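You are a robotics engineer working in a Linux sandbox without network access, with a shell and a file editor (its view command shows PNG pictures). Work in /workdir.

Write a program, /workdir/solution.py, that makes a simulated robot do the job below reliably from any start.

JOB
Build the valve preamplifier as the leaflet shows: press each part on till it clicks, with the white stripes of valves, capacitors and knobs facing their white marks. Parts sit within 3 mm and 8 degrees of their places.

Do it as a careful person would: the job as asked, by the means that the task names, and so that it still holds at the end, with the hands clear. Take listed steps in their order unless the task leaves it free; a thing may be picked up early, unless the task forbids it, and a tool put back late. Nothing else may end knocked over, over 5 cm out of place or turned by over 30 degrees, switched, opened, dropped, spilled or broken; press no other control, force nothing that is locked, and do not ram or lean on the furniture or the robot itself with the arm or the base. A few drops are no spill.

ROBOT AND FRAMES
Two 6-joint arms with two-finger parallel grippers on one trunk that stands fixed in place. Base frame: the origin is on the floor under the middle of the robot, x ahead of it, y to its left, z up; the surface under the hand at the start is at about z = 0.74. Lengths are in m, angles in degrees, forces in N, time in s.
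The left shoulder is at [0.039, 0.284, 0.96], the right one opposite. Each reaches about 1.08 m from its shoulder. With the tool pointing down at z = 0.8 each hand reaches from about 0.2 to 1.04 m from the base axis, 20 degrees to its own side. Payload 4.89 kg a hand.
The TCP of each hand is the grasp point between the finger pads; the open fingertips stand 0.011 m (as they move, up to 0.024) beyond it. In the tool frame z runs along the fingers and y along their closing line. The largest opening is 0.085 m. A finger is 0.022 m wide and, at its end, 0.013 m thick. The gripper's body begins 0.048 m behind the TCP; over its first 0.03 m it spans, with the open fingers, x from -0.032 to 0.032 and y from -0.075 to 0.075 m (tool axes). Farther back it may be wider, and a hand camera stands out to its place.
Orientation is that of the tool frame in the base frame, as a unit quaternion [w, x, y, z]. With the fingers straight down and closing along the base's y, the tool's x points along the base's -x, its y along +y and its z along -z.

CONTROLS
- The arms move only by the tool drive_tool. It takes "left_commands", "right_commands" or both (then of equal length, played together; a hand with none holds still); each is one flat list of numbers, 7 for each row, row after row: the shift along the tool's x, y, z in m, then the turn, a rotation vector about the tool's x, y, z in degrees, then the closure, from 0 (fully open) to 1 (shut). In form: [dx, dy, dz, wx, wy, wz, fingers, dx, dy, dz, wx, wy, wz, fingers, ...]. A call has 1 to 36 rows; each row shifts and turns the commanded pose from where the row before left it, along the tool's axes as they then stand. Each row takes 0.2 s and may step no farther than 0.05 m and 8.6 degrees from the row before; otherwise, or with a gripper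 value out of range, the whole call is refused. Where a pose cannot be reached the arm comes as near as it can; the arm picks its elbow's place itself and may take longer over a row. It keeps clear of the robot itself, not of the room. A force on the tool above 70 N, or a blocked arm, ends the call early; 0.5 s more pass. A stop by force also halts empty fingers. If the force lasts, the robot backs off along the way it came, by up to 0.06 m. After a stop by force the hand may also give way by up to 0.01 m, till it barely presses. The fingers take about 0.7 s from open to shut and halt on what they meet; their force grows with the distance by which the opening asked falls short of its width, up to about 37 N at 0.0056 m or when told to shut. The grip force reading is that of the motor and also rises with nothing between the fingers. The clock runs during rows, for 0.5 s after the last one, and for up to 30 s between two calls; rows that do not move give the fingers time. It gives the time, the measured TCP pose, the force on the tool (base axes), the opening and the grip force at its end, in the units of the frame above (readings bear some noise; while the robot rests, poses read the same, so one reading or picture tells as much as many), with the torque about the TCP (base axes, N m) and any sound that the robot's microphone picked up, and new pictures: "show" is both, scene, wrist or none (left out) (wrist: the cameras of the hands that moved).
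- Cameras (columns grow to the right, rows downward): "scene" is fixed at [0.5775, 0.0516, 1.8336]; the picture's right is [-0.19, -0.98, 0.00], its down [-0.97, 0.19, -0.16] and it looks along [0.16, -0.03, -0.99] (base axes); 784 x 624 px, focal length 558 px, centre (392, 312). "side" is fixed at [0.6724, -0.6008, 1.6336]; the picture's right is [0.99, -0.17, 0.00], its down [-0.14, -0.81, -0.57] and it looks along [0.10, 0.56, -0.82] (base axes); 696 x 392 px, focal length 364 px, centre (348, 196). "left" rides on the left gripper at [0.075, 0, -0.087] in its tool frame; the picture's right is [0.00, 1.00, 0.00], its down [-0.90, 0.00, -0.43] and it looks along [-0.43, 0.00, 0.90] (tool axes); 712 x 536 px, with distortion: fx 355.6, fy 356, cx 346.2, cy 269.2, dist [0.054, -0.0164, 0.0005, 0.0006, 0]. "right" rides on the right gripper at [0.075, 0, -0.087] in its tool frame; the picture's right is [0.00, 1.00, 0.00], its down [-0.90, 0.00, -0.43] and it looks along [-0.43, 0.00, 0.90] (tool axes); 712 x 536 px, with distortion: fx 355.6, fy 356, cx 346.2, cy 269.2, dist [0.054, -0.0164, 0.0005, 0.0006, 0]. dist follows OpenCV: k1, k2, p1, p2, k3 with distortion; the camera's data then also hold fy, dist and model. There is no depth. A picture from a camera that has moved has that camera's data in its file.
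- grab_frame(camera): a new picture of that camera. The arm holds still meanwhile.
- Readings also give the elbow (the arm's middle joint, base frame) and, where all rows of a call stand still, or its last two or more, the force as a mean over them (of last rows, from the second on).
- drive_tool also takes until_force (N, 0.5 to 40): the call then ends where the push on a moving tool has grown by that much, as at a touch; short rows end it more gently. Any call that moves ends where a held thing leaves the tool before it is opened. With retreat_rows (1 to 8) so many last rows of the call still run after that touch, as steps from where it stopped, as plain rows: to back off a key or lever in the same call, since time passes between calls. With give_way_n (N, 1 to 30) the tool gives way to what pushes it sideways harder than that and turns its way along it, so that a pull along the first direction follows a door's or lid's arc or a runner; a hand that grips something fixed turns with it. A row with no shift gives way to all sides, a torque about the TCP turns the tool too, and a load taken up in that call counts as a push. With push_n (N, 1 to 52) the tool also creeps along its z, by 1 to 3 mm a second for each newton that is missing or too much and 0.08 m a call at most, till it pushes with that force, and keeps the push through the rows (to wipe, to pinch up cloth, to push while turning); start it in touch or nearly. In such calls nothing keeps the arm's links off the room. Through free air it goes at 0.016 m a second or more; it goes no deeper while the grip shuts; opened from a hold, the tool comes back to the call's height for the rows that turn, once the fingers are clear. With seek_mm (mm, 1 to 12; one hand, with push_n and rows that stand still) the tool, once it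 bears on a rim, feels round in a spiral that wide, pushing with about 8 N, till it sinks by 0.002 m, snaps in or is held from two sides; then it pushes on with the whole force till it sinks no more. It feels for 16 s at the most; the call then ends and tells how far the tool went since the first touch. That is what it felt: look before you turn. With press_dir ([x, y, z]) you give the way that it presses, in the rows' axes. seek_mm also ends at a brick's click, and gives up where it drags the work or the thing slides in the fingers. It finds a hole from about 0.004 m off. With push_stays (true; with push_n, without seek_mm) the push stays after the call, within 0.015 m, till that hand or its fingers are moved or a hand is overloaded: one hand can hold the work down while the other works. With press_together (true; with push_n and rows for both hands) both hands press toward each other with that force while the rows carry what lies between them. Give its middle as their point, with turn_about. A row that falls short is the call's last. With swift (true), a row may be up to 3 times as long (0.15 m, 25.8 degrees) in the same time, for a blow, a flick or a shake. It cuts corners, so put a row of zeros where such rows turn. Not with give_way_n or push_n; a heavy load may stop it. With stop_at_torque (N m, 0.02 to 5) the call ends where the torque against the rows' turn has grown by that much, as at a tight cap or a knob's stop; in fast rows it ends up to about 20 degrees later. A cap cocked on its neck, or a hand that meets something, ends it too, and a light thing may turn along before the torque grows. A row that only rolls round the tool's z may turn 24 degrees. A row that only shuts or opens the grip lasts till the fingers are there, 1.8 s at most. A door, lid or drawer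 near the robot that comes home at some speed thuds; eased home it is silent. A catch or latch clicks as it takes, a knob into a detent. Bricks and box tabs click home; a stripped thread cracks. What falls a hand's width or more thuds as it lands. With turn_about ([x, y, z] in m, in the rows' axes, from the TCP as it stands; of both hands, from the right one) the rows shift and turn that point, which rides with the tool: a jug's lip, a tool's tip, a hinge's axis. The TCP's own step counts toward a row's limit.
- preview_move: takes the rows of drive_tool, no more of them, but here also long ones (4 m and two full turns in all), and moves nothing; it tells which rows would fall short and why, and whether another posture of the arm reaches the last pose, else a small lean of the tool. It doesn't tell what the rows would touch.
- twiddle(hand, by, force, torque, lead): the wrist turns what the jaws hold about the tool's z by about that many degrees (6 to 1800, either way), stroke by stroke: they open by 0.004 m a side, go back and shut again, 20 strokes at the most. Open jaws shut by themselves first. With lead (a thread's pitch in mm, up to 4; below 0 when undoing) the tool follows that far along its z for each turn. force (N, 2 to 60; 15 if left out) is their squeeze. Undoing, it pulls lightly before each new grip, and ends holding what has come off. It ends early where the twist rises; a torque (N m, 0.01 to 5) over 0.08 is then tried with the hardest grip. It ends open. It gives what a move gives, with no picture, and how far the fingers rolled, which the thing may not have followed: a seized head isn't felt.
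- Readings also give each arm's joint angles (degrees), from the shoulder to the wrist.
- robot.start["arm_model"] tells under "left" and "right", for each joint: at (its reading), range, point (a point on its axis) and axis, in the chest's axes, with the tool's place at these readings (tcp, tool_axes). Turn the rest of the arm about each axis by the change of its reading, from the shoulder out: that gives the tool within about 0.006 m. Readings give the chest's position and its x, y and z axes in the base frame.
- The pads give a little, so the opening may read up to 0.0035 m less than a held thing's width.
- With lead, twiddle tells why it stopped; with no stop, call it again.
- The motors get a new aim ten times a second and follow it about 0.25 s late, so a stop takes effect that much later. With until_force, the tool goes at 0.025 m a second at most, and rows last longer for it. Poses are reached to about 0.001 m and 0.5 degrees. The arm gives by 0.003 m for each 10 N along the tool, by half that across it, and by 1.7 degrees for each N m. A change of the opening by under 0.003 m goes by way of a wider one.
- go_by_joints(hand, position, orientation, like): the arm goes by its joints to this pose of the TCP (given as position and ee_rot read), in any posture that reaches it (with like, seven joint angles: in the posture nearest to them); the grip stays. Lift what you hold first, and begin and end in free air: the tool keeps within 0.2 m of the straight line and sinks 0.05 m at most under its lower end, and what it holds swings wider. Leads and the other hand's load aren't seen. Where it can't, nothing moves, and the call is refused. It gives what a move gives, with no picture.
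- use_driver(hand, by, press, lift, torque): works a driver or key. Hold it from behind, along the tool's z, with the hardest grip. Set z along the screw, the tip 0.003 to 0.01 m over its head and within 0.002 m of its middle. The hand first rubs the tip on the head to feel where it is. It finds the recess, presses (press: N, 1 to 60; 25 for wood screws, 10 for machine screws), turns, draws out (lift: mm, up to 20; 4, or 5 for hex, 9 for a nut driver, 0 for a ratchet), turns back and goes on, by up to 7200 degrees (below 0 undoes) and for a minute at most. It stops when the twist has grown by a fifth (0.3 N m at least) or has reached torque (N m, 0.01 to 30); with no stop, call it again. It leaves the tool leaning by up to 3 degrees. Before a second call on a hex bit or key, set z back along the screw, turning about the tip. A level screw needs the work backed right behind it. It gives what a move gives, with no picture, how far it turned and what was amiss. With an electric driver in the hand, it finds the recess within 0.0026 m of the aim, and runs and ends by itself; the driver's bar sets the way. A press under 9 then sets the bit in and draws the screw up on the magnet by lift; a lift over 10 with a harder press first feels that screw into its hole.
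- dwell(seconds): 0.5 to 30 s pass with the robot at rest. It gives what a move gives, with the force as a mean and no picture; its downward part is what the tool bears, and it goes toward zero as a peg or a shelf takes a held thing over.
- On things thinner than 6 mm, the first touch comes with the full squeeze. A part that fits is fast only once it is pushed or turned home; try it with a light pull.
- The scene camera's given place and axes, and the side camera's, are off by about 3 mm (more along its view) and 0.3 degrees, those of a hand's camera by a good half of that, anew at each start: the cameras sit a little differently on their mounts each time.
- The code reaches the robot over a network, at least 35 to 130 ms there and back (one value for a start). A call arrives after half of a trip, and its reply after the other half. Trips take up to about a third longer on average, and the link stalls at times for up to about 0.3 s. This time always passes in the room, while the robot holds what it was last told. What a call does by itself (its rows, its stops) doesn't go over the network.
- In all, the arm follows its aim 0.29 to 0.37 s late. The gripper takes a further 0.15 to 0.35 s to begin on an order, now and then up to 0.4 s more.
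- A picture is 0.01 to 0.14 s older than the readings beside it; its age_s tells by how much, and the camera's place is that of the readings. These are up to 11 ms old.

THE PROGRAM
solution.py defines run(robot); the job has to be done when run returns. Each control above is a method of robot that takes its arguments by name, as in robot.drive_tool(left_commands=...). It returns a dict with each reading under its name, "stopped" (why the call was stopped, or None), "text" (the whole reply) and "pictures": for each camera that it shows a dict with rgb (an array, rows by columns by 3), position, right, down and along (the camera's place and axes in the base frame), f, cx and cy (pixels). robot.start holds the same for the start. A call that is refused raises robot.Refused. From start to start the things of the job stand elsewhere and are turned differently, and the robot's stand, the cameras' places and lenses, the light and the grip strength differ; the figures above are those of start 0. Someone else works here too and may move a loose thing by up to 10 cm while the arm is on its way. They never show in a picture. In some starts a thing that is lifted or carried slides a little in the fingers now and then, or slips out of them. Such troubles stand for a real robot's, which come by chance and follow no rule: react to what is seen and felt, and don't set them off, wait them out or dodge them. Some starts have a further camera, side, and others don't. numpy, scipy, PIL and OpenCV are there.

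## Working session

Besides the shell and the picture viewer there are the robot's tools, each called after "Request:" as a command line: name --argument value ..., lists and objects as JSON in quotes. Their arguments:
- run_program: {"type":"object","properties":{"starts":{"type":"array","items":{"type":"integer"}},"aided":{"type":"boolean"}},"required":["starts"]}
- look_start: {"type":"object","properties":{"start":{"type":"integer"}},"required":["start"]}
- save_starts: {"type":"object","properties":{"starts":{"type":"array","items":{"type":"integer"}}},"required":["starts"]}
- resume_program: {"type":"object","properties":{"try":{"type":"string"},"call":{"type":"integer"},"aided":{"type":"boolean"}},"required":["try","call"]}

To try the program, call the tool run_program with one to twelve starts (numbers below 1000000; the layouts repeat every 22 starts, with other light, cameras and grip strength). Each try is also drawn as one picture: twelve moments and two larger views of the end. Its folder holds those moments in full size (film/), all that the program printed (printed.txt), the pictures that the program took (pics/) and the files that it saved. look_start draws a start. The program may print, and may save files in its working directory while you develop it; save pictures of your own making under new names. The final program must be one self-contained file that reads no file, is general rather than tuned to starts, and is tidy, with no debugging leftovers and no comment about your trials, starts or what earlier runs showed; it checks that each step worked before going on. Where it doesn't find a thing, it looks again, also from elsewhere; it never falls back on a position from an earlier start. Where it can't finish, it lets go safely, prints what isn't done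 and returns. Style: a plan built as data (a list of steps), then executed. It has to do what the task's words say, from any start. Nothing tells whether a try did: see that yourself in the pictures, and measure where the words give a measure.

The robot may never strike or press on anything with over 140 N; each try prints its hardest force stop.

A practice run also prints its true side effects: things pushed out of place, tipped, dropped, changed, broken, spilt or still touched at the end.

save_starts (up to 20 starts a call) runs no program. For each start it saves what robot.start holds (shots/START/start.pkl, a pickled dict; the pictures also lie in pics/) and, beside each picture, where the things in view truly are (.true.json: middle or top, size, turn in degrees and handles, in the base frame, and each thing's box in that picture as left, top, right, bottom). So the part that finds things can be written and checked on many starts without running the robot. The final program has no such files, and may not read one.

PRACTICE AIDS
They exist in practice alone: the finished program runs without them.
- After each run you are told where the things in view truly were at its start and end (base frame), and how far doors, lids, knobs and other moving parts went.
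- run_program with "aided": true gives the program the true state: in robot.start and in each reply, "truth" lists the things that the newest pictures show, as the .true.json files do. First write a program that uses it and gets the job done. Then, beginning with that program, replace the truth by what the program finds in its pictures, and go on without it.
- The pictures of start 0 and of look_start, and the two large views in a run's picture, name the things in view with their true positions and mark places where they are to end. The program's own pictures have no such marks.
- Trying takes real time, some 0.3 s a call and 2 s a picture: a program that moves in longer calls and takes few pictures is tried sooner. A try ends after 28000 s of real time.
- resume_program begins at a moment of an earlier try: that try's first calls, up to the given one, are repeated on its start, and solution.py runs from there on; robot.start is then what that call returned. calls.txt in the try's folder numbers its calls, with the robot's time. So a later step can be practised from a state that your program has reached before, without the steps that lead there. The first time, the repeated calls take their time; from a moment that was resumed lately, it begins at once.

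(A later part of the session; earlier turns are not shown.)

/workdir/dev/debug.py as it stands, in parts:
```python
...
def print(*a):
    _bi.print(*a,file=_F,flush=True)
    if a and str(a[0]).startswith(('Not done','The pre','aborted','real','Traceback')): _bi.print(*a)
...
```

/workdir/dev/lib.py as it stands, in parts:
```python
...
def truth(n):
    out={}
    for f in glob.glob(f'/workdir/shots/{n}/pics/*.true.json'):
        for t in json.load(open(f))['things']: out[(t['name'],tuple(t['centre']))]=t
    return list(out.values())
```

```bash
cd /workdir; python3 dev/build.py; cat src/s1_head.py; cat src/s4_finders.py
```

```text
2413 lines
"""Builds the valve preamplifier as its leaflet shows.

PLAN lists the leaflet's steps. For each one the robot finds a loose part, looks at it
closely, plans a grip that suits both the part's place and its seat (by way of a resting
place where no single grip does), carries it over, presses it home and checks the result.
A part that no grip reaches is first nudged into the open; one that is moved, slips out of
the fingers or pops loose is looked for and fitted again.

Poses are 4 x 4 matrices; lengths are in m, angles in degrees, forces in N. A part's frame
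lies in the middle of its body's underside, with z up its axis and x toward its white
stripe. The chassis's frame lies on the table, with x to its right and y to its back.
"""
import itertools
import re
from dataclasses import dataclass, field, replace
from functools import lru_cache

import cv2
import numpy as np
from scipy.optimize import least_squares
from scipy.spatial.transform import Rotation


# ------------------------------------------------------------------ the kit and the plan

@dataclass(frozen=True)
class Kind:
    name: str
    colour: str
    half: tuple            # half the body's size along x and y
    height: float
    pins: float = 0.0      # how far the pins stand out below the body
    entry: float = 0.0     # height over its seat at which it begins to engage
    grips: tuple = ()      # (height on the axis, depth behind the fingertips, cost)
    is_round: bool = True
    is_marked: bool = True
    second_colour: str = 'grey'
    play: float = 7.0      # by how much it may be turned and still find its holes


VALVE = Kind('valve', 'dark', (0.015, 0.015), 0.070, 0.011, 0.011,
             ((0.017, 0.009, 0.0), (0.042, 0.015, 0.3), (0.030, 0.004, 1.5)))
SHIELD = Kind('shield', 'copper', (0.0218, 0.0218), 0.068, 0.0, 0.0135,
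              ((0.054, 0.014, 0.0), (0.061, 0.008, 0.5), (0.034, 0.010, 1.5)),
              is_marked=False, second_colour='shade')
INPUT = Kind('green transformer', 'green', (0.0187, 0.0227), 0.058, 0.011, 0.011,
             ((0.037, 0.015, 0.0), (0.048, 0.010, 0.5), (0.029, 0.008, 1.0)), is_round=False, is_marked=False)
OUTPUT = replace(INPUT, name='yellow transformer', colour='yellow')
CAPACITOR = Kind('capacitor', 'blue', (0.0132, 0.0132), 0.042, 0.011, 0.011,
                 ((0.026, 0.015, 0.0), (0.030, 0.008, 0.7), (0.024, 0.003, 1.5), (0.021, 0.0, 2.0)), play=12.0)
BLACK_KNOB = Kind('black knob', 'dark', (0.017, 0.017), 0.020, 0.0, 0.012,
                  ((0.014, 0.009, 0.0), (0.0165, 0.008, 0.3), (0.013, 0.002, 1.5)))
RED_KNOB = replace(BLACK_KNOB, name='red knob', colour='red', half=(0.013, 0.013))
KNOBS, TRANSFORMERS = (RED_KNOB, BLACK_KNOB), (INPUT, OUTPUT)
LIGHTLY_LATCHED = (SHIELD, CAPACITOR, *KNOBS)
KINDS = (CAPACITOR, INPUT, OUTPUT, RED_KNOB, SHIELD, BLACK_KNOB, VALVE)

CHASSIS = Kind('chassis', 'steel', (0.150, 0.090), 0.055, is_round=False)
BOARD = Kind('board', 'teak', (0.138, 0.068), 0.016, is_round=False)
LEAFLET = Kind('leaflet', 'paper', (0.210, 0.149), 0.004, is_round=False)
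LEAFLET_LEAN = 60.0

DECK, SOCKET_TOP = CHASSIS.height, 0.0685
BACK_ROW, MIDDLE_ROW, FRONT_ROW = 0.0521, -0.0039, -0.0557
FRONT, BACK = -90.0, 90.0
BOARD_HOLES = ((-0.1052, 0.036, 0.009), (-0.0348, 0.036, 0.009), (0.0451, 0.036, 0.0145),
               (-0.1052, -0.036, 0.011), (-0.0348, -0.036, 0.011), (0.0355, -0.036, 0.011),
               (0.1085, -0.036, 0.0145))


@dataclass(frozen=True)
class Step:
    name: str
    kind: Kind
    seat: tuple            # where the part's frame ends, in the chassis's frame
    faces: float           # where its stripe then points
    after: str = ''        # a step that this one would make impossible


PLAN = [
    Step('valve V2', VALVE, (0.0, BACK_ROW, SOCKET_TOP), FRONT),
    Step('valve V1', VALVE, (-0.058, BACK_ROW, SOCKET_TOP), FRONT),
    Step('valve V3', VALVE, (0.058, BACK_ROW, SOCKET_TOP), FRONT),
    Step('shield V2', SHIELD, (0.0, BACK_ROW, DECK), FRONT, after='valve V2'),
    Step('shield V1', SHIELD, (-0.058, BACK_ROW, DECK), FRONT, after='valve V1'),
    Step('shield V3', SHIELD, (0.058, BACK_ROW, DECK), FRONT, after='valve V3'),
    Step('transformer INPUT', INPUT, (-0.118, BACK_ROW, SOCKET_TOP), FRONT),
    Step('transformer OUTPUT', OUTPUT, (0.118, BACK_ROW, SOCKET_TOP), FRONT),
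    Step('left capacitor', CAPACITOR, (-0.088, MIDDLE_ROW, SOCKET_TOP), FRONT),
    Step('right capacitor', CAPACITOR, (0.088, MIDDLE_ROW, SOCKET_TOP), FRONT),
    Step('knob BASS', RED_KNOB, (-0.040, FRONT_ROW, DECK + 0.002), BACK),
    Step('knob TREBLE', RED_KNOB, (0.040, FRONT_ROW, DECK + 0.002), BACK),
    Step('knob GAIN', BLACK_KNOB, (-0.112, FRONT_ROW, DECK + 0.002), BACK),
    Step('knob LEVEL', BLACK_KNOB, (0.112, FRONT_ROW, DECK + 0.002), BACK),
]

TABLE, TABLE_HALF = 0.74, (0.32, 0.72)     # its height, and half of the size that matters
CLOSE = 0.30               # a look from nearer than this is good enough to grip by
X, Y, Z = np.eye(3)


class Setback(Exception):
    """Something did not go as planned; the robot takes stock and tries again."""


class Impasse(Exception):
    """Trying again would not help."""


# ------------------------------------------------------------------ finding the big things

def find_table(view):
    """The table's top as a solid. Its front edge is the line at which the wood begins most sharply."""
    step, best = 0.005, (-np.inf, None)
    grid = np.pad(square_grid(0.7, step), ((0, 0), (0, 0), (0, 1)))[:, 90:191]
    for yaw in np.arange(-15.0, 15.1, 1.0):
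        frame = pose_at([0.6, 0.0, TABLE], turn(Z, yaw))
        seen = view.sees(apply(frame, grid))
        wood = (sample(view.likeness('wood'), view.project(apply(frame, grid))) * seen).sum(axis=0) / (seen.sum(axis=0) + 20)
        rise = np.convolve(wood, np.r_[np.ones(6), -np.ones(6)], 'valid')
        if rise.max() > best[0]:
            best = rise.max(), frame @ pose_at([grid[0, rise.argmax() + 6, 0] - step / 2 + TABLE_HALF[0], 0.0, 0.0])
    return Solid(best[1], TABLE_HALF, -0.2, 0.2)


def table_mask(view, table, heights=(0.0, 0.06), margin=0.02):
    """The pixels that show the table, or may show something that stands on it."""
    pixels = np.stack(np.meshgrid(*(np.arange(1.5, size, 4.0) for size in view.size)), axis=-1)
    mask = np.any([table.distance(view.on_level(pixels, TABLE + height)) < margin for height in heights], axis=0)
    return cv2.resize(mask.astype(np.float32), tuple(view.size), interpolation=cv2.INTER_NEAREST) * view.usable


def find_furnishing(view, kind, table, old=None):
    """The chassis, the board or the leaflet: the rectangle of its size that best holds its colour.

    Where it was seen before and still fits there, the old sighting stands.
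    """
    likeness = view.likeness(kind.colour) * (view.usable if kind is LEAFLET else table_mask(view, table))
    size = int(2 * kind.half[1] * view.scale(view.on_level(view.middle, TABLE)))
    if kind is LEAFLET:
        likeness = cv2.morphologyEx(likeness, cv2.MORPH_CLOSE, np.ones((5, 5)))
        for contour in cv2.findContours((likeness > 0.5).astype(np.uint8), cv2.RETR_EXTERNAL, cv2.CHAIN_APPROX_SIMPLE)[0]:
            cv2.fillPoly(likeness, [contour], 1.0)
    peak = cv2.minMaxLoc(cv2.blur(likeness, (size, size), borderType=cv2.BORDER_CONSTANT))[3]
    lean = LEAFLET_LEAN if kind is LEAFLET else 0.0
    stance = pose_at(kind.half[1] * np.sin(np.radians(lean)) * Z, turn(X, lean))
    grid = square_grid(kind.half[0] + 0.016, 0.008).reshape(-1, 2)
    over = (np.abs(grid) - kind.half).max(axis=1)
    is_used = (over < 0.016) & ((over > -0.024) | (np.arange(len(grid)) % 3 == 0))
    face, is_inner = apply(stance, np.c_[grid, np.full(len(grid), kind.height)][is_used]), over[is_used] < 0.0
    score, place, yaw = 0.0, view.on_level(np.array(peak), TABLE + face[:, 2].mean()) - face[:, 2].mean() * Z, -90.0
    for step, spread, count in ((0.024, 36.0 if lean else 90.0, 19), (0.009, 9.0, 7), (0.003, 3.0, 7)):
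        places, tries = place + np.pad(square_grid(3.5 * step, step).reshape(-1, 2), ((0, 0), (0, 1))), []
        for angle in yaw + np.linspace(-spread, spread, count):
            points = face @ turn(Z, angle).T + places[:, None]
            seen, values = view.sees(points), sample(likeness, view.project(points))
            inner, border = ((values * seen)[:, part].sum(axis=1) / (seen[:, part].sum(axis=1) + 10)
                             for part in (is_inner, ~is_inner))
            best = np.argmax(inner - 0.5 * border)
            tries.append(((inner - 0.5 * border)[best], places[best], angle))
        score, place, yaw = max(tries, key=lambda item: item[0])
    if score < 0.3:
        return old
    fits = [snap_to_edges(view, kind, pose_at(place, turn(Z, yaw + flip)) @ stance, LEVEL_FREEDOM)
            for flip in ((0.0,) if lean else (0.0, 180.0))]
    if old:
        score, pose = min(fits, key=lambda fit: difference(fit[1], old.pose)[1])
        if difference(pose, old.pose)[0] < 0.012 or snap_to_edges(view, kind, old.pose, 0.3 * LEVEL_FREEDOM)[0] > score - 0.05:
            old.seen_from = min(old.seen_from, length(place - view.eye))
            return old
        fits = [(score, pose)]
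    elif kind is CHASSIS:
        back_row = [[x, BACK_ROW + y, SOCKET_TOP] for x in np.arange(-0.135, 0.135, 0.004) for y in (-0.008, 0.008)]
        fits = [(-sample(likeness, view.project(apply(pose, back_row))).mean(), pose) for _, pose in fits]
    return Thing(kind, max(fits, key=lambda fit: fit[0])[1], length(place - view.eye))


class Ground:
    """A map of the table in cells of 0.01 m, which tells where big things stand that are none of the kit's."""

    def __init__(self, table):
        ticks = (np.arange(0.015 - half, half, 0.01) for half in TABLE_HALF)
        self.cells = apply(table.pose, np.stack(np.meshgrid(*ticks, [0.0]), axis=-1)[:, :, 0])
        self.is_bare, self.is_covered = np.zeros((2, *self.cells.shape[:2]), bool)

    def enter(self, view, solids):
        is_seen = view.sees(self.cells, solids) & (unit(view.eye - self.cells)[..., 2] > 0.4)
        is_foreign = sample(view.likeness('foreign'), view.project(self.cells)) > 0.5
        self.is_bare |= is_seen & ~is_foreign
        self.is_covered |= is_seen & is_foreign

    def clutter(self):
        patches = cv2.morphologyEx((self.is_covered & ~self.is_bare).astype(np.uint8), cv2.MORPH_OPEN, np.ones((3, 3)))
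        count, labels = cv2.connectedComponents(patches)
        boxes = []
        for cells in (self.cells[labels == index] for index in range(1, count)):
            if len(cells) > 50:
                middle, sides, yaw = cv2.minAreaRect(cells[:, :2].astype(np.float32))
                boxes.append(Solid(pose_at([*middle, TABLE], turn(Z, yaw)), np.array(sides) / 2 + 0.005, 0.0, 0.07))
        return boxes


# ------------------------------------------------------------------ the chassis's print and holes

def landmarks():
    """Rows of: place on the chassis, sign of its contrast, half its window, least and greatest area."""
    dot, hole, mark = (-1.0, 0.0045, 1.5e-6, 9e-6), (-1.0, 0.0042, 4e-6, 20e-6), (1.0, 0.009, 30e-6, 60e-6)
    rows = []
    for step in PLAN:
        seat = np.array(step.seat)
        if step.kind is VALVE:
            rows.append((seat[0], 0.0226, DECK + 0.0003, *mark))
            rows += [(*(seat + [x, y, 0.0]), *hole) for x, y in ((0.007, 0), (-0.007, 0), (0, 0.0055), (0, -0.0085))]
        elif step.kind in KNOBS:
            rows.append((seat[0], -0.0314, DECK + 0.0003, *mark))
            rows += [(*(seat + 0.021 * radial(BACK + 27.0 * n))[:2], DECK, *dot) for n in range(-5, 6) if n]
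    return np.array(rows)


LANDMARKS = landmarks()


def landmarks_in_sight(view, pose, solids):
    points = apply(pose, LANDMARKS[:, :3])
    rims = points[:, None] + 0.7 * LANDMARKS[:, 4, None, None] * radial([0.0, 90.0, 180.0, 270.0]) + 0.001 * Z
    way = view.eye - points
    return np.all(view.sees(rims, solids), axis=1) & (way[:, 2] / length(way) ** 2 * view.focal[0] > 700.0)


def align_landmarks(view, pose, solids, reach, depths):
    """The chassis's pose, within a reach and at one of these shifts along the sight, at which most landmarks fall on their spots."""
    chosen = LANDMARKS[landmarks_in_sight(view, pose, solids)]
    if len(chosen) < 5:
        return pose
    logs, middle = np.log(view.rgb.mean(axis=2) + 10.0), apply(pose, chosen[:, :3]).mean(axis=0)
    blur = 0.001 * view.scale(middle)
    spots = np.clip(cv2.GaussianBlur(logs, (0, 0), blur) - cv2.GaussianBlur(logs, (0, 0), 3 * blur), -0.08, 0.08)
    shifts = np.pad(square_grid(reach, 0.001).reshape(-1, 2), ((0, 0), (0, 1)))
    best = -np.inf, pose
    for yaw, depth in itertools.product(np.linspace(-1.0, 1.0, 7) * min(reach / 0.35, 0.036), depths):
        turned = twisted(pose, np.r_[depth * unit(middle - view.eye), 0.0, 0.0, yaw], middle)
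        scores = sample(spots, view.project(apply(turned, chosen[:, :3]) + shifts[:, None])) @ chosen[:, 3]
        if scores.max() > best[0]:
            best = scores.max(), shifted(turned, shifts[scores.argmax()])
    return best[1]


def spot_landmarks(view, pose, solids):
    """Landmarks found near where the pose puts them: their places on the chassis and in the picture."""
    step, grey, places, pixels = 0.0002, view.rgb.mean(axis=2), [], []
    for *place, sign, reach, least, most in LANDMARKS[landmarks_in_sight(view, pose, solids)]:
        grid = view.project(apply(pose, place + np.pad(square_grid(reach, step), ((0, 0), (0, 0), (0, 1)))))
        patch = sample(grey, grid)
        contrast = sign * (patch - np.median(patch))
        if contrast.max() < 10.0:
            continue
        _, labels, stats, _ = cv2.connectedComponentsWithStats((contrast > 0.5 * contrast.max()).astype(np.uint8))
        spot = labels == 1 + np.argmax(stats[1:, cv2.CC_STAT_AREA])
        if least < spot.sum() * step ** 2 < most and spot.sum() == spot[1:-1, 1:-1].sum():
            places.append(place)
            pixels.append(grid[spot].mean(axis=0))
    return np.reshape(places, (-1, 3)), np.reshape(pixels, (-1, 2))


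def fit_chassis(views, pose, solids, mount=None, reach=0.004):
    """The chassis's pose from its landmarks in a hand camera's views, and that camera's mount.

    Without a mount given, it is worked out too. The pose is None where too few landmarks fit.
    """
    is_free, mount = mount is None, np.zeros(6) if mount is None else mount
    guesses = [align_landmarks(view, pose, solids, reach, np.linspace(-0.012, 0.012, 7) if is_free else [0.0]) for view in views]
    pose = shifted(guesses[0], (pose - guesses[0])[2, 3] * Z)
    for _ in range(2):
        spots = [spot_landmarks(view, guess, solids) for view, guess in zip(views, guesses)]
        if min(len(places) for places, _ in spots) < 5:
            return None, mount

        def moved(values):
            return spun(shifted(pose, [0.001 * values[0], 0.001 * values[1], 0.0]), 0.5 * values[2])

        def misses(values):
            for view in views:
                view.remount(0.001 * values[3:] if is_free else mount)
            return np.concatenate([(view.project(apply(moved(values), places)) - pixels).ravel()
                                   for view, (places, pixels) in zip(views, spots)] + [0.1 * values])

        values = least_squares(misses, np.r_[np.zeros(3), 1000 * mount][:9 if is_free else 3],
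                               loss='soft_l1', f_scale=0.3).x
        errors = length(misses(values)[:-len(values)].reshape(-1, 2))
        pose, mount = moved(values), 0.001 * values[3:] if is_free else mount
        guesses = [pose] * len(views)
    expected = sum(landmarks_in_sight(view, pose, solids).sum() for view in views)
    return (pose if np.sum(errors < 1.0) >= max(5, 0.4 * expected) else None), mount


# ------------------------------------------------------------------ finding the parts

SURE, NEW, FOUND, LOST = 0.75, 0.62, 0.52, 0.42      # the matches at which a part is trusted, believed, confirmed and given up


def resting_poses(kind):
    """The ways in which a part may rest with its middle over the origin, and how unlikely each is if it never fell."""
    yaws = np.arange(0.0, 180.0, 15.0)
    standing = [0.0] if kind.is_round else yaws
    poses = [(pose_at(kind.pins * Z, turn(Z, yaw)), 0.0) for yaw in standing if kind is not CAPACITOR]
    if kind.pins and kind is not VALVE:
        poses += [(pose_at(kind.height * Z, turn(Z, yaw) @ DOWNWARD), 0.12) for yaw in standing]
    for roll, yaw in itertools.product((0,) if kind.is_round else (0, 1), np.r_[yaws, yaws + 180.0] if kind is VALVE else yaws):
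        rotation = turn(Z, yaw) @ turn(Y, 90.0) @ turn(Z, 90.0 * roll)
        poses.append((pose_at(kind.half[roll] * Z - rotation[:, 2] * kind.height / 2, rotation),
                      0.0 if kind is CAPACITOR else 0.1))
    return poses


def holes_of(board):
    return [apply(board.pose, [x, y, BOARD.height]) for x, y, _ in BOARD_HOLES] if board else []


def guesses_at(view, kind, pixel, slabs):
    """Poses of a part that would show at this pixel, on the table or on a slab, and how unlikely each is."""
    levels = [(None, 0.0), *((slab, slab.kind.height) for slab in slabs), *((slab, SOCKET_TOP) for slab in slabs if slab.kind is CHASSIS)]
    guesses = []
    for (slab, level), (pose, penalty) in itertools.product(levels, resting_poses(kind)):
        middle = apply(pose, [0.0, 0.0, kind.height / 2])
        place = view.on_level(pixel, TABLE + level + middle[2])
        if [other for other in slabs if other.is_under(place)] == ([slab] if slab else []):
            guesses.append((shifted(pose, place - middle), penalty + (0.06 if slab else 0.0)))
    return guesses


def guesses_in_holes(kind, slabs):
    """For each of the board's holes, the poses of a part that stands with its pins in it."""
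    holes = [hole for slab in slabs if slab.kind is BOARD and kind.pins for hole in holes_of(slab)]
    yaws = [0.0] if kind.is_round else np.arange(0.0, 180.0, 15.0)
    return [(hole + kind.height / 2 * Z, [(pose_at(hole, turn(Z, yaw)), 0.0) for yaw in yaws]) for hole in holes]


def patch_middles(view, kind, patches):
    """Middles of those patches that are about a part's size, and of the halves of the bigger ones."""
    count, labels, stats, middles = cv2.connectedComponentsWithStats(patches)
    for index in range(1, count):
        left, top, width, height, area = stats[index]
        scale = view.scale(view.on_level(middles[index], TABLE + kind.height / 2))
        share = area / (2 * kind.half[0] * max(kind.height, 2 * kind.half[0]) * scale ** 2)
        is_cut = min(left, top, *(view.size - [left + width, top + height])) == 0
        if 0.06 < share < (1.5 if is_cut else 5.0):
            yield middles[index]
            if share > 1.0:
                pixels = np.argwhere(labels == index)[:, ::-1].astype(np.float32)
                along = (pixels - middles[index]) @ np.linalg.svd(pixels - middles[index], full_matrices=False)[2][0]
                yield from (pixels[along * side > 0.25 * along.std()].mean(axis=0) for side in (-1, 1))


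def seeds_of(view, kind, free):
    """Pixels at which a part may show, by its colour. A dark part is also sought with thin shadows cut away."""
    likeness = np.maximum(view.likeness(kind.colour), (kind is BLACK_KNOB) * view.likeness(kind.second_colour))
    patches, scale, seeds = (likeness * free > 0.5).astype(np.uint8), view.scale(view.on_level(view.middle, TABLE)), []
    for operation, radius in ((cv2.MORPH_CLOSE, 0.004), (cv2.MORPH_OPEN, 0.009))[:1 + (kind.colour == 'dark')]:
        disc = cv2.getStructuringElement(cv2.MORPH_ELLIPSE, (2 * int(radius * scale) + 1,) * 2)
        patches = cv2.morphologyEx(patches, operation, disc)
        seeds += [middle for middle in patch_middles(view, kind, patches)
                  if all(length(middle - seed) > 0.008 * scale for seed in seeds)]
    return seeds


def evenness(view, kind, pose):
    """How plain the middle of a part looks, from 0 to 1: a knob is plain, a valve's glass glitters."""
    centre = apply(pose, [0.0, 0.0, kind.height - (VALVE_GLASS if kind is VALVE else 0.0)])
    disc = square_grid(1.0, 0.125).reshape(-1, 2)
    pixels = view.project(centre) + disc[length(disc) < 1.0] * 0.0105 * view.scale(centre)
    logs = np.log(sample(view.rgb, pixels).mean(axis=1) + 15.0)
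    return ramp(-np.median(np.abs(logs - np.median(logs))), -0.16, -0.07)


def settle(view, kind, pose, solids, freedom=LEVEL_FREEDOM, reach=0.0):
    """Fits a pose that is nearly right, or right to within a reach; tells how well the part then matches."""
    ranges = [pixels for pixels in (9.0, 6.0) if pixels < reach * view.scale(pose[:3, 3])] + [4.0, 3.0, 2.0, 1.5, 1.5]
    score, pose = snap_to_edges(view, kind, pose, freedom, solids, ranges)
    if kind.colour == 'dark' and pose[2, 2] > 0.98:
        score -= 0.25 * abs(evenness(view, kind, pose) - (kind is BLACK_KNOB))
    return score, pose


def is_same_stance(kind, first, second):
    """Whether two poses put a part's body alike, but for its place on the level."""
    rise = apply(first, kind.height / 2 * Z)[2] - apply(second, kind.height / 2 * Z)[2]
    agreement = first[:3, 2] @ second[:3, 2]
    agreement = agreement if kind is VALVE else abs(agreement) * (kind.is_round or abs(first[:3, 0] @ second[:3, 0]))
    return abs(rise) < 0.008 and agreement > 0.9


def best_fits(view, kind, guesses, reach, solids, count):
    """The guesses that match best, each of another stance, fitted to the view: (match, unlikeliness, pose)."""
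    tries, fits = [(*search(view, kind, pose, reach, solids), penalty) for pose, penalty in guesses], []
    for score, pose, penalty in sorted(tries, key=lambda item: item[2] - item[0]):
        if score > 0.3 and len(fits) < count and not any(is_same_stance(kind, pose, other) for *_, other in fits):
            score, pose = settle(view, kind, pose, solids, reach=0.005)
            fits.append((score, penalty, pose))
    return fits


def find_parts(view, kind, free, slabs, solids, odds):
    """Parts of one kind where the picture is free, in poses no more unlikely than 'odds': (match, kind, pose)."""
    groups = [(guesses_at(view, kind, pixel, slabs), 1.1 * kind.half[0]) for pixel in seeds_of(view, kind, free)]
    groups += [(guesses, 0.008) for middle, guesses in guesses_in_holes(kind, slabs)
               if sample(free, view.project(middle)) > 0.5 and view.sees(middle[None])[0]]
    found = []
    for guesses, reach in groups:
        for score, penalty, pose in best_fits(view, kind, [guess for guess in guesses if guess[1] <= odds], reach, solids, 3):
            hidden = 1.0 - Outline(view, kind, pose, solids).share
            found.append((score - penalty - 0.5 * max(hidden - 0.15, 0.0), kind, pose))
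    return found


def likeliest_stance(view, part, slabs, solids, has_fallen):
    """Weighs a part's fitted pose against the other ways in which it could rest there.

    Gives the best one's match and pose, and its lead over the next.
    """
    kind, pixel, scale = part.kind, view.project(part.centre), view.scale(part.centre)
    near = cv2.circle(np.zeros_like(view.usable), tuple(pixel.round().astype(int).tolist()), int(0.065 * scale), 1.0, -1)
    seeds = [seed for seed in seeds_of(view, kind, near)[:1] if 0.006 < length(seed - pixel) / scale < 0.035]
    guesses = [guess for place in (pixel, *seeds) for guess in guesses_at(view, kind, place, slabs)]
    for middle, poses in guesses_in_holes(kind, slabs):
        guesses += poses if length(view.project(middle) - pixel) < 0.015 * scale else []
    guesses = [(pose, 0.0 if has_fallen else penalty) for pose, penalty in guesses]
    own = min([penalty for pose, penalty in guesses if is_same_stance(kind, pose, part.pose)], default=0.0)
    if kind.is_round and part.is_upright:
        guesses = [guess for guess in guesses if not is_same_stance(kind, guess[0], part.pose)]
    fits = []
    for score, penalty, pose in [(settle(view, kind, part.pose, solids)[0], own - 0.03, part.pose),
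                                 *best_fits(view, kind, guesses, 0.012, solids, 4)]:
        is_wrong_way_up = kind.pins and abs(pose[2, 2]) > 0.9 and end_verdict(view, kind, pose, solids) is False
        fits.append((score - penalty - (0.2 if is_wrong_way_up else 0.0), score, pose))
    merit, score, pose = max(fits, key=lambda fit: fit[0])
    return score, pose, merit - max([fit[0] for fit in fits if not is_same_stance(kind, fit[2], pose)], default=0.0)


def propped_poses(kind):
    """The ways in which a part may lie with an end or a long edge propped up, with its middle at the origin."""
    slants = list(itertools.product((-20.0, 20.0), (0.0,) if kind.is_round else (0.0, 90.0)))
    slants += [(0.0, roll) for roll in (30.0, 60.0, 120.0, 150.0) if not kind.is_round]
    return [pose_at(np.zeros(3), turn(Z, yaw) @ turn(Y, 90.0 + pitch) @ turn(Z, roll)) @ pose_at(-kind.height / 2 * Z)
            for (pitch, roll), yaw in itertools.product(slants, np.arange(0.0, 360.0 if kind is VALVE else 180.0, 15.0))]


def grounded(view, kind, pose, level):
    """The pose moved along the line of sight till the part's lowest point lies on a level."""
    part = Thing(kind, pose)
    rise = level - part.skin()[:, 2].min()
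    return shifted(pose, view.on_level(view.project(part.centre), part.centre[2] + rise) - part.centre)


def leaning_fit(view, part, solids, props):
    """The best match of a part that leans on one of the props, about where it seems to be, and that pose."""
    kind, skin, poses = part.kind, part.skin(), [part.pose]
    lowest = skin[:, 2].min()
    props = [prop for prop in props if prop.distance(skin).min() < 0.02 and prop.corners()[:, 2].max() > lowest + 0.006]
    if props and not (kind.is_round and part.is_upright):
        guesses = [(grounded(view, kind, shifted(pose, part.centre), lowest), 0.0) for pose in propped_poses(kind)]
        poses += [pose for *_, pose in best_fits(view, kind, guesses, 0.012, solids, 3)]
    best = 0.0, part.pose
    for pose in poses if props else ():
        score, pose = settle(view, kind, pose, solids, FULL_FREEDOM, 0.005)
        leaning = Thing(kind, grounded(view, kind, pose, lowest))
        gap = min(prop.distance(leaning.skin(0.004)).min() for prop in props)
        if score > best[0] and abs(gap) < 0.004 and not leaning.is_upright:
            best = score, leaning.pose
    return best


def turn_in_hand(view, kind, pose):
    """By how much a held knob has turned from this pose, as far as its pointer shows; it may also hang lower."""
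    slides = [pose @ pose_at(-drop * Z) for drop in np.arange(-0.003, 0.018, 0.001)]
    nearest = max(slides, key=lambda slide: match(view, kind, Outline(view, kind, slide))[0])
    freedom = np.vstack([pose[:3, :3] * [0.0007, 0.0007, 0.002], np.zeros((3, 3))])
    score, shown = snap_to_edges(view, kind, nearest, freedom, ranges=(8, 6, 4, 3, 2))
    angle = stripe_angle(view, kind, shown, [])[0] if score > FOUND else None
    return 0.0 if angle is None else wrapped(angle)
```

```bash
cd /workdir; cat src/s8_builder.py; cat dev/lib.py
```

```text
# ------------------------------------------------------------------ doing the job

ATTEMPTS, MOST_MOVES, MOST_LOOKS, MOST_REDOS = 12, 16, 4, 3
MOST_SLIDE = 0.032         # how much lower than it was gripped a part may come to hang
CALIBRATION_ROLLS = ((-110.0, 0.0, 110.0), (-80.0, 30.0, 140.0), (-140.0, -30.0, 80.0))
SWEEP = [(x, y) for row, y in enumerate(np.linspace(0.5, -0.6, 6)) for x in (0.70, 0.95)[::(-1) ** row]]


class Builder:
    """Carries out the plan."""

    def __init__(self, robot):
        self.robot, self.bench = robot, Bench()
        self.arms = {hand: Arm(robot, hand) for hand in SIDES}
        self.scene_mount, self.scene_axes = np.zeros(6), np.eye(3)
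        self.rolls = {hand: itertools.cycle(CALIBRATION_ROLLS) for hand in SIDES}
        self.jammed = []           # the steps whose part is stuck short of its seat
        self.redone = []

    def build(self, plan):
        agenda = plan * 2 if self.persist(self.prepare) else []     # a step that fails in its turn gets a second chance
        while agenda:
            step = agenda.pop(0)
            if step not in self.bench.done and step.after in ('', *(done.name for done in self.bench.done)):
                self.persist(self.fit, step)
                agenda[:0] = self.popped_steps()
        self.persist(self.park)
        left = [step.name for step in plan if step not in self.bench.done or step in self.jammed]
        print('Not done: ' + ', '.join(left) if left else 'The preamplifier is built.')

    def persist(self, task, *arguments):
        """Does a task; after a setback it frees the hands, takes stock and tries again. Tells whether it worked."""
        for attempt in range(ATTEMPTS):
            try:
                if attempt:
                    self.survey()
                task(*arguments)
                return True
            except (Setback, Impasse, self.robot.Refused) as trouble:
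                print(f'Setback: {trouble}')
                for arm in self.arms.values():
                    self.let_go(arm)
                if isinstance(trouble, Impasse):
                    break
        return False

    def popped_steps(self):
        """The steps to do again at once, since their part may be one that was heard to pop loose."""
        steps = []
        for arm in self.arms.values():
            while arm.pops:
                steps += self.bench.loosen(*arm.pops.pop())
        if steps:
            print('Setback: a part popped loose; pressing on again: ' + ', '.join(step.name for step in steps))
        self.redone += steps
        return [step for step in steps if self.redone.count(step) <= MOST_REDOS]

    # -------------------------------------------------------------- moving about

    def park(self, but=None):
        for hand, arm in self.arms.items():
            if hand != but and not arm.is_parked:
                arm.travel(parking(hand), self.bench.solids())

    def go(self, hand, tool, opening=0.0):
        """Brings a hand to a pose, with the other one out of the way."""
        self.park(but=hand)
        arm = self.arms[hand]
        if not arm.leg:
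            arm.opening = opening
        arm.travel(tool, self.bench.solids())
        return arm

    # -------------------------------------------------------------- looking

    def prepare(self):
        if not self.bench.chassis:
            self.survey()
        for hand in ('right', 'left'):
            if self.arms[hand].mount is None:
                self.calibrate(hand)

    def survey(self):
        """Looks at the whole table from above, with the arms out of the way."""
        self.park()
        view = View(self.robot.grab_frame(camera='scene')['pictures']['scene'], self.scene_mount)
        self.scene_axes = view.pose[:3, :3]
        self.bench.find_furnishings(view)
        if not self.bench.chassis:
            raise Setback('the chassis is not in sight')
        self.bench.observe(view, is_thorough=True)

    def look_down_on(self, hand, target, distance, roll=0.0):
        """A steep view of a point, with the wrist rolled about so far."""
        tools, joints, eyes = look_poses(hand, target, (distance,), self.bench.solids())
        if not len(tools):
            raise Setback(f'the {hand} hand cannot get a view')
        costs = np.abs(joints[:, 5] - roll) + 2.0 * np.abs(angle_between(eyes - target, Z) - 20.0) + 0.3 * np.abs(joints[:, 4] - 90.0)
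        return self.go(hand, tools[costs.argmin()], FULL_OPENING).look()

    def calibrate(self, hand):
        """Works out how a hand's camera sits on its mount, and where the chassis is, from three looks at it."""
        bench, chassis = self.bench, self.bench.chassis
        views = [self.look_down_on(hand, chassis.pose[:3, 3] + DECK * Z, 0.22, roll * SIDES[hand]) for roll in next(self.rolls[hand])]
        pose, mount = fit_chassis(views, chassis.pose, bench.solids(chassis), reach=0.024)
        if pose is None:
            bench.chassis = None
            raise Setback('the print on the chassis is not where it should be')
        self.arms[hand].mount = mount
        if chassis.seen_from > CLOSE:
            error = pose[:3, 3] - chassis.pose[:3, 3]
            self.scene_mount[:3] += error @ self.scene_axes
            for thing in (bench.board, bench.leaflet, *bench.loose):
                if thing and thing.seen_from > 0.5:
                    thing.pose = shifted(thing.pose, error)
        chassis.pose, chassis.seen_from = pose, 0.22
        for view in views:
            bench.observe(view)

    def locate_chassis(self, view, hand):
        """Brings the chassis's pose up to date, where a hand's view shows enough of its print."""
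        chassis, solids = self.bench.chassis, self.bench.solids(self.bench.chassis)
        if landmarks_in_sight(view, chassis.pose, solids).sum() >= 15:
            pose = fit_chassis([view], chassis.pose, solids, self.arms[hand].mount, 0.004 if chassis.seen_from < CLOSE else 0.016)[0]
            chassis.seen_from = np.inf if pose is None else 0.22
            if pose is None:
                raise Setback('the chassis is not where it was')
            chassis.pose = pose

    def inspect(self, part):
        """Looks at a part from close by till its place, its stance, its top and its stripe are known, or no look helps."""
        for _ in range(2 * MOST_LOOKS):
            if part not in self.bench.loose or len(part.looks) >= MOST_LOOKS or part.is_known:
                break
            look = plan_look(self.bench, part, {hand: (arm.joints, not arm.is_parked) for hand, arm in self.arms.items()})
            if not look:
                break
            hand, tool, eye = look
            part.looks.append(eye)
            self.bench.observe(self.go(hand, tool, FULL_OPENING).look())
        if part.blank_sides and not part.knows_face:
            part.pose = spun(part.pose, bearing(part.unseen_sides.sum(axis=0) + 0.01 * Y))

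    def find(self, kind):
        """The loose parts of a kind, once every loose part has been inspected; searches the table where there is none."""
        for place in (None, None, *SWEEP, None):
            for _ in range(MOST_LOOKS):
                parts = list(self.bench.loose)
                for part in sorted(parts, key=lambda part: -part.centre[1]):
                    self.inspect(part)
                if parts == self.bench.loose:
                    break
            if self.bench.loose_of(kind):
                return self.bench.loose_of(kind)
            if place:
                self.bench.observe(self.look_down_on(nearer_hand(place), np.array([*place, TABLE]), 0.30), is_thorough=True)
            else:
                self.survey()
        raise Impasse(f'no {kind.name} is to be found')

    # -------------------------------------------------------------- handling the parts

    def fit(self, step):
        """Brings a part to its seat, in as many carries as that takes."""
        if self.bench.chassis.seen_from > CLOSE:
            middle = self.bench.chassis.pose[:3, 3] + DECK * Z
            self.locate_chassis(self.look_down_on(nearer_hand(middle), middle, 0.22), nearer_hand(middle))
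        for _ in range(MOST_MOVES):
            if step in self.bench.done:
                return
            if self.bench.board and np.isinf(self.bench.board.seen_from):
                self.survey()
            move = choose_move(self.bench, self.find(step.kind), step)
            try:
                if isinstance(move, Nudge):
                    self.nudge(move)
                elif self.pick(move):
                    self.deliver(self.arms[move.hand], step)
            except Setback:
                move.part.setbacks += 1
                self.bench.upset.add(move.part.kind)
                raise
        raise Setback(f'{step.name} takes too many moves')

    def approach(self, part, hand, tool, opening):
        """Brings a hand over a tool pose that is meant for a part; tells whether the part is still where it was."""
        planned = part.pose
        self.bench.observe(self.go(hand, shifted(tool, HOVER * Z), opening).look())
        return part in self.bench.loose and np.all(np.array(difference(planned, part.pose)) < (0.006, 8.0))

    def nudge(self, nudge):
        """Pushes a part along with the shut fingers; where it ends is then found by looking."""
        arm, part, planned, heading = self.arms[nudge.hand], nudge.part, nudge.part.centre, unit(nudge.way)
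        if self.approach(part, nudge.hand, nudge.tool, 0.0):
            part.nudges += 1
            tool = shifted(nudge.tool, (part.centre - planned) * [1.0, 1.0, 0.0])
            if arm.come_down(tool):
                arm.feel_along(shifted(tool, nudge.way + RUN_UP * heading))
                part.pose = shifted(part.pose, max((arm.pose - tool)[:3, 3] @ heading - RUN_UP, 0.0) * heading)
                arm.glide(shifted(arm.pose, -RUN_UP * heading))
            part.forget()
            self.bench.upset.add(part.kind)
            arm.rise()

    def pick(self, leg):
        """Grips the leg's part and lifts it; tells False where the plan turns out to hold no longer."""
        bench, arm, part, grip = self.bench, self.arms[leg.hand], leg.part, leg.grip
        if (not self.approach(part, leg.hand, part.pose @ grip.tool, grip.opening) or (leg.is_last and not part.knows_face)
                or not is_accessible(leg.hand, part.pose @ grip.tool, grip, bench.solids(part))):
            return False
        arm.has_clicked, tool = False, part.pose @ grip.tool
        is_down = arm.come_down(tool)
        if is_down:
            arm.settle(tool)
            arm.set_opening(0.0)
        if not (is_down and arm.is_closed_on(grip)):
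            arm.set_opening(max(grip.opening, arm.width + SLACK * is_down))
            part.forget()
            part.snags.append(tool)
            raise Setback(f'the fingers did not {"close on" if is_down else "get down to"} the {part.kind.name}')
        arm.leg, arm.load = leg, pose_at(local(arm.pose, tool[:3, 3]) * [1.0, 0.0, 1.0]) @ inverse(grip.tool)
        bench.loose.remove(part)
        bench.held = part
        for step in bench.open_steps(part.kind):
            if length(bench.seat(step)[:3, 3] - part.pose[:3, 3]) < 0.02 and part.is_upright:
                has_come = arm.draw_out(0.015)
                arm.pops.clear()
                if not has_come:
                    self.coax(arm, bench.seat(step))
                    self.finish(arm, step)
                    return False
        arm.glide(*plan_lift(leg.hand, arm.pose, arm.width, bench.solids(), arm.load_skin, bench.table))
        return True

    def deliver(self, arm, step):
        """Carries the held part to its leg's goal, which moves along with the chassis or the board under it."""
        bench, leg, kind = self.bench, arm.leg, arm.leg.part.kind
        self.carry(arm, leg.goal)
        view = arm.look()
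        angle = turn_in_hand(view, kind, arm.pose @ arm.load) if leg.is_last and kind in KNOBS else 0.0
        view.screens += Thing(kind, arm.pose @ arm.load).solids()
        base = next((slab for slab in bench.slabs() if slab.is_under(leg.goal[:3, 3])), None)
        before = base and base.pose
        bench.observe(view)
        if leg.is_last:
            self.locate_chassis(view, arm.hand)
        elif base and np.isinf(base.seen_from):
            raise Setback(f'the {base.kind.name} is not where it was')
        goal = base.pose @ inverse(before) @ leg.goal if base else leg.goal
        if abs(angle) > 4.0:
            arm.load = spun(arm.load, angle)
            if not is_accessible(arm.hand, goal @ inverse(arm.load), leg.grip, bench.solids()):
                raise Setback(f'the {kind.name} has turned in the fingers')
        if leg.is_last:
            self.press(arm, goal, step)
        elif self.put_down(arm, goal):
            self.leave(arm, goal)
        else:
            raise Setback(f'the {kind.name} does not come to rest')

    def carry(self, arm, goal):
        if arm.is_closed_on(arm.leg.grip):
            self.go(arm.hand, shifted(goal @ inverse(arm.load), HOVER * Z))
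        if not arm.is_closed_on(arm.leg.grip):
            raise Setback(f'the {arm.leg.part.kind.name} has left the fingers')

    def lower(self, arm, goal, entry=0.011):
        """Brings the held part down on a place till it touches; tells how far above the place it then is."""
        tool = goal @ inverse(arm.load)
        if arm.come_down(shifted(tool, (entry + 0.003) * Z)):
            arm.settle(shifted(tool, (entry + 0.003) * Z))
            arm.feel_along(shifted(tool, -0.012 * Z))
        return arm.height_over(goal)

    def put_down(self, arm, goal):
        """Lowers the held part on a resting place, feeling for a hole where there is one; tells whether it rests there."""
        height = self.lower(arm, goal)
        if arm.leg.part.kind.pins and goal[2, 2] > 0.98 and self.bench.board and self.bench.board.is_under(goal[:3, 3]):
            if 0.005 < height < 0.020:
                arm.push_home(8.0)
            return abs(arm.height_over(goal)) < 0.007
        return -0.010 < height < MOST_SLIDE

    def press(self, arm, seat, step):
        """Presses the held part on till it clicks. Where it does not, it is drawn out and tried beside the seat, or turned."""
        arm.has_clicked, kind, leg = False, step.kind, arm.leg
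        turned = [spun(seat, count * kind.play) for count in (1, -1, 2, -2) if kind.pins]
        beside = [shifted(seat, offset) for offset in 0.0025 * radial([0.0, 120.0, 240.0])]
        for aim in (seat, beside[0], *turned[:2], *beside[1:], *turned[2:]):
            if aim is not seat and not is_accessible(arm.hand, aim @ inverse(arm.load), leg.grip, self.bench.solids()):
                continue
            height = self.lower(arm, aim, kind.entry)
            if height > kind.entry + MOST_SLIDE or not arm.is_closed_on(leg.grip):
                break
            has_sunk = arm.has_clicked or (kind is SHIELD and height < 0.003) or arm.push_home(18.0)
            if has_sunk or arm.height_over(seat) < min(height, kind.entry) - 0.003 or height < kind.entry - 0.004:
                self.coax(arm, seat)
            height = arm.height_over(seat)
            arm.load = inverse(arm.pose) @ shifted(arm.pose @ arm.load, max(-height, 0.0) * Z)
            if arm.has_clicked or not arm.draw_out(max(kind.entry - max(height, 0.0), 0.0) + 0.004):
                return self.finish(arm, step)
            if kind is SHIELD and height < 0.003:
                # A shield looks the same from both ends, but clicks only with its foot down.
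                arm.load, leg.part.pose = flipped(SHIELD, arm.load), flipped(SHIELD, leg.part.pose)
                break
        self.bench.chassis.seen_from = np.inf
        raise Setback(f'{step.name} did not click')

    def coax(self, arm, seat):
        """Presses harder on a part that is halfway in, and gives it slack to right itself."""
        grip = arm.leg.grip
        for attempt, force in enumerate((20.0, 30.0, 28.0)):
            if arm.has_clicked or not arm.is_closed_on(grip) or arm.height_over(seat) < -0.004:
                break
            if attempt:
                arm.set_opening(grip.width + 0.005)
                arm.set_opening(0.0)
            if attempt == 1:
                arm.push_home(force)
            else:
                arm.bear_down(force, arm.height_over(seat))

    def finish(self, arm, step):
        """Lets go of a part that is fast on its seat."""
        if not arm.has_clicked:
            print(f'{step.name} holds against a pull, but no click was heard')
        if not arm.has_clicked and arm.height_over(self.bench.seat(step)) > 0.005:
            self.jammed.append(step)
        elif step.kind in KNOBS:
            self.line_up(arm, step)
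        self.bench.done.append(step)
        self.release(arm)

    def line_up(self, arm, step):
        """Turns a seated knob till its pointer faces its mark."""
        seat = self.bench.seat(step)
        for _ in range(3):
            angle = turn_in_hand(arm.look(), step.kind, seat)
            tool = twisted(arm.pose, np.r_[np.zeros(5), -np.radians(angle)], seat[:3, 3])
            if not 3.0 < abs(angle) < 30.0 or not is_accessible(arm.hand, tool, arm.leg.grip, self.bench.solids()):
                break
            arm.glide(tool, stop_at_torque=0.6)

    def leave(self, arm, goal):
        """Leaves the held part where it has come to rest."""
        part = arm.leg.part
        part.pose = shifted(goal, ((arm.pose @ arm.load)[:3, 3] - goal[:3, 3]) * [1.0, 1.0, 0.0])
        part.looks, part.blank_sides, part.spread = [], [], 0.002 ** 2 * np.eye(2)
        if arm.leg.grip.is_awkward:
            part.forget()
        self.bench.loose.append(part)
        self.release(arm)

    def release(self, arm):
        arm.set_opening(arm.leg.grip.opening)
        arm.leg = self.bench.held = None
        arm.rise()

    def let_go(self, arm):
        """Frees a hand after a setback: a part that it still holds goes back to where it came from."""
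        if arm.pose[2, 3] < TABLE + 0.18:
            arm.rise()
        for _ in range(ATTEMPTS):
            if not arm.leg or arm.width < 0.01:
                break
            part = arm.leg.part
            try:
                self.go(arm.hand, shifted(part.pose @ inverse(arm.load), HOVER * Z))
            except Setback:
                continue
            self.put_down(arm, part.pose)
            self.leave(arm, part.pose)
            part.forget()
        if arm.leg and arm.width < 0.01:
            arm.leg = self.bench.held = None


def nearer_hand(place):
    return 'left' if place[1] > 0.0 else 'right'


def run(robot):
    Builder(robot).build(PLAN)
"""dev helper: loads src/*.py into one namespace"""
import glob,pickle,json,sys,types
import numpy as np
sys.path.insert(0,'/workdir/dev')
S=types.ModuleType('S'); sys.modules['S']=S
for f in sorted(glob.glob('/workdir/src/s*.py')):
    exec(compile(open(f).read(),f,'exec'),S.__dict__)
def start(n): return pickle.load(open(f'/workdir/shots/{n}/start.pkl','rb'))
def truth(n):
    out={}
    for f in glob.glob(f'/workdir/shots/{n}/pics/*.true.json'):
        for t in json.load(open(f))['things']: out[(t['name'],tuple(t['centre']))]=t
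    return list(out.values())
```

```bash
cd /workdir; cat src/s5_bench.py | head -90; grep -n "def wood_colour" -A25 src/s3_vision.py; dev/dv <<'E'
from lib import *
for t in truth(1000)[:40]:
    print(t['name'], {k:v for k,v in t.items() if k not in('name','box')})
E
```

```text
# ------------------------------------------------------------------ what is known of the table

class Bench:
    """The things on the table, as last seen."""

    def __init__(self):
        self.chassis = self.board = self.leaflet = self.table = self.ground = None
        self.loose, self.done, self.clutter = [], [], []
        self.phantoms = []         # far sightings that a close look did not bear out, each with that look's place
        self.upset = set()         # the kinds of which a part may have fallen
        self.held = None

    def seat(self, step):
        return self.chassis.pose @ pose_at(step.seat, turn(Z, step.faces))

    def slabs(self):
        return [slab for slab in (self.chassis, self.board) if slab]

    def solids(self, *without):
        mounted = [Thing(step.kind, self.seat(step)) for step in self.done]
        things = [*self.slabs(), self.leaflet, *mounted, *self.loose]
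        return solids_of(thing for thing in things if thing and thing not in without) + self.clutter

    def loose_of(self, kind):
        return [part for part in self.loose if part.kind is kind]

    def open_steps(self, kind):
        return [step for step in PLAN if step.kind is kind and step not in self.done]

    def missing(self, kind):
        known = [*self.loose, *self.done, *([self.held] if self.held else [])]
        return sum(step.kind is kind for step in PLAN) - sum(item.kind is kind for item in known)

    def loosen(self, tool, width):
        """Counts the lightly latched parts round a hand as loose again; gives their steps."""
        centres, radii = hand_balls(round(width, 3), round(fingertip(width), 4))
        steps = []
        for step in [step for step in self.done if step.kind in LIGHTLY_LATCHED]:
            part = Thing(step.kind, self.seat(step), self.chassis.seen_from, certainty=1.0, knows_top=True, knows_face=True)
            if np.min(part.solids()[0].distance(apply(tool, centres)) - radii) < 0.012:
                self.done.remove(step)
                self.loose.append(part)
                steps.append(step)
        return steps

    def find_furnishings(self, view):
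        """Finds the table, the chassis, the board and the leaflet."""
        self.table = self.table or find_table(view)
        self.ground = self.ground or Ground(self.table)
        self.chassis = find_furnishing(view, CHASSIS, self.table, self.chassis)
        self.board = find_furnishing(view, BOARD, self.table, self.board)
        self.leaflet = find_furnishing(view, LEAFLET, self.table, self.leaflet)

    def observe(self, view, is_thorough=False):
        """Brings the loose parts up to date from a view, and looks there for those that are missing.

        A thorough look also considers parts that have fallen over, or on to the chassis.
        """
        self.revisit_board(view)
        shown = [self.revisit(view, part) for part in sorted(self.loose, key=lambda part: length(part.centre - view.eye))]
        missing = {kind for kind in KINDS if self.missing(kind) > 0}
        if missing:
            covers = self.solids(*self.slabs(), *self.loose) + solids_of(filter(None, shown)) + view.screens
            free = view.blot(table_mask(view, self.table), covers)
            self.discover(view, free, 0.0, view.blot(np.ones_like(free), self.chassis.solids()))
            if is_thorough or missing & self.upset:
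                self.look_round_valves(view)
                self.discover(view, view.blot(free, solids_of(self.loose_of(SHIELD))), 1.0)
        self.ground.enter(view, [solid for solid in self.solids() if solid not in self.clutter])
        self.clutter = self.ground.clutter()

    def revisit_board(self, view):
        """Refines the board's pose from a close view, or marks the board as lost."""
        board, solids = self.board, self.solids(self.board)
        distance = length(board.centre - view.eye) if board else np.inf
        share = Outline(view, BOARD, board.pose, solids).share if distance < 0.40 else 0.0
        if share > 0.35:
            pose = search(view, BOARD, board.pose, 0.010, solids)[1]
            score, pose = snap_to_edges(view, BOARD, pose, LEVEL_FREEDOM, solids, (6.0, 4.0, 3.0, 2.0, 1.5))
            if score < FOUND:
                board.seen_from = np.inf
            elif share > 0.5 and distance < 1.25 * board.seen_from:
                board.pose, board.seen_from = pose, distance

    def revisit(self, view, part):
        """Checks a part against a view; gives it as that view shows it, or None if it is gone."""
        kind, distance, solids = part.kind, length(part.centre - view.eye), self.solids(part, self.board)
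        share = Outline(view, kind, part.pose, solids).share
        is_overview = view.eye[2] > TABLE + 0.7
        if share < 0.55 or (distance > 0.38 and not is_overview):
30:def wood_colour(rgb):
31-    """The table's colour in a picture (logs of r, g, b) and the share of the picture that shows it."""
32-    logs = np.log(rgb[::3, ::3].reshape(-1, 3) + 4.0)
33-    red, blue = logs[:, 0] - logs[:, 1], logs[:, 2] - logs[:, 1]
34-    wood = (red > 0.12) & (red < 0.42) & (blue > -0.62) & (blue < -0.26) & (logs[:, 1] > np.log(90.0))
35-    return (np.median(logs[wood], axis=0) if wood.any() else np.log([190.0, 142.0, 96.0])), wood.mean()
36-
37-
38-class View:
39-    """One picture and its camera. 'mount' corrects the camera's given pose, in its own axes."""
40-
41-    def __init__(self, picture, mount=np.zeros(6), wood=None):
42-        self.rgb = np.asarray(picture['rgb'], np.float32)
43-        self.size = np.array(self.rgb.shape[1::-1])
44-        axes = np.stack([picture['right'], picture['down'], picture['along']], axis=1)
45-        self.given_pose = pose_at(picture['position'], axes)
46-        self.focal = np.array([picture['f'], picture.get('fy', picture['f'])])
47-        self.middle = np.array([picture['cx'], picture['cy']]) - 0.5
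48-        self.distortion = np.array(picture.get('dist', np.zeros(5)), float)
49-        self.wood = wood_colour(self.rgb)[0] if wood is None else wood
50-        self.screens = []                                   # solids of the robot that block the sight
51-        self.usable = np.ones(self.rgb.shape[:2], np.float32)
52-        self.maps = {}
53-        self.remount(mount)
54-
55-    def remount(self, mount):
preamp chassis {'centre': [0.842, 0.084, 0.774], 'size': [0.3, 0.18, 0.069], 'yaw': 179.0, 'tilt': 0, 'foot_top_z': [0.74, 0.809]}
valve {'centre': [0.685, -0.082, 0.78], 'size': [0.03, 0.03, 0.081], 'yaw': 20.0, 'tilt': 0, 'foot_top_z': [0.74, 0.821]}
valve shield {'centre': [0.77, -0.101, 0.774], 'size': [0.044, 0.043, 0.068], 'yaw': 136.0, 'tilt': 0, 'foot_top_z': [0.74, 0.808]}
valve {'centre': [0.636, 0.226, 0.78], 'size': [0.03, 0.03, 0.081], 'yaw': 56.0, 'tilt': 0, 'foot_top_z': [0.74, 0.821]}
valve shield {'centre': [0.877, -0.139, 0.774], 'size': [0.044, 0.043, 0.068], 'yaw': -163.0, 'tilt': 0, 'foot_top_z': [0.74, 0.808]}
valve {'centre': [0.794, 0.495, 0.78], 'size': [0.03, 0.03, 0.081], 'yaw': 167.0, 'tilt': 0, 'foot_top_z': [0.74, 0.821]}
valve shield {'centre': [0.686, -0.259, 0.774], 'size': [0.044, 0.043, 0.068], 'yaw': -91.0, 'tilt': 0, 'foot_top_z': [0.74, 0.808]}
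transformer {'centre': [0.855, 0.356, 0.779], 'size': [0.046, 0.038, 0.069], 'yaw': -82.0, 'tilt': 0, 'foot_top_z': [0.745, 0.814]}
transformer {'centre': [0.94, 0.474, 0.774], 'size': [0.046, 0.038, 0.069], 'yaw': 109.0, 'tilt': 0, 'foot_top_z': [0.74, 0.809]}
capacitor {'centre': [0.645, 0.327, 0.754], 'size': [0.027, 0.027, 0.053], 'yaw': -1.0, 'tilt': 90, 'foot_top_z': [0.736, 0.771]}
capacitor {'centre': [0.768, 0.415, 0.754], 'size': [0.027, 0.027, 0.053], 'yaw': -58.0, 'tilt': 90, 'foot_top_z': [0.738, 0.769]}
large knob {'centre': [0.943, -0.117, 0.75], 'size': [0.034, 0.034, 0.021], 'yaw': 86.0, 'tilt': 0, 'foot_top_z': [0.74, 0.761]}
small knob {'centre': [0.652, -0.032, 0.75], 'size': [0.026, 0.026, 0.021], 'yaw': -13.0, 'tilt': 0, 'foot_top_z': [0.74, 0.761]}
small knob {'centre': [0.918, -0.235, 0.75], 'size': [0.026, 0.026, 0.021], 'yaw': 3.0, 'tilt': 0, 'foot_top_z': [0.74, 0.761]}
large knob {'centre': [0.801, -0.215, 0.75], 'size': [0.034, 0.034, 0.021], 'yaw': 13.0, 'tilt': 0, 'foot_top_z': [0.74, 0.761]}
valve board {'centre': [0.81, 0.32, 0.748], 'size': [0.136, 0.276, 0.016], 'yaw': -90.0, 'tilt': 0, 'foot_top_z': [0.74, 0.756]}
```

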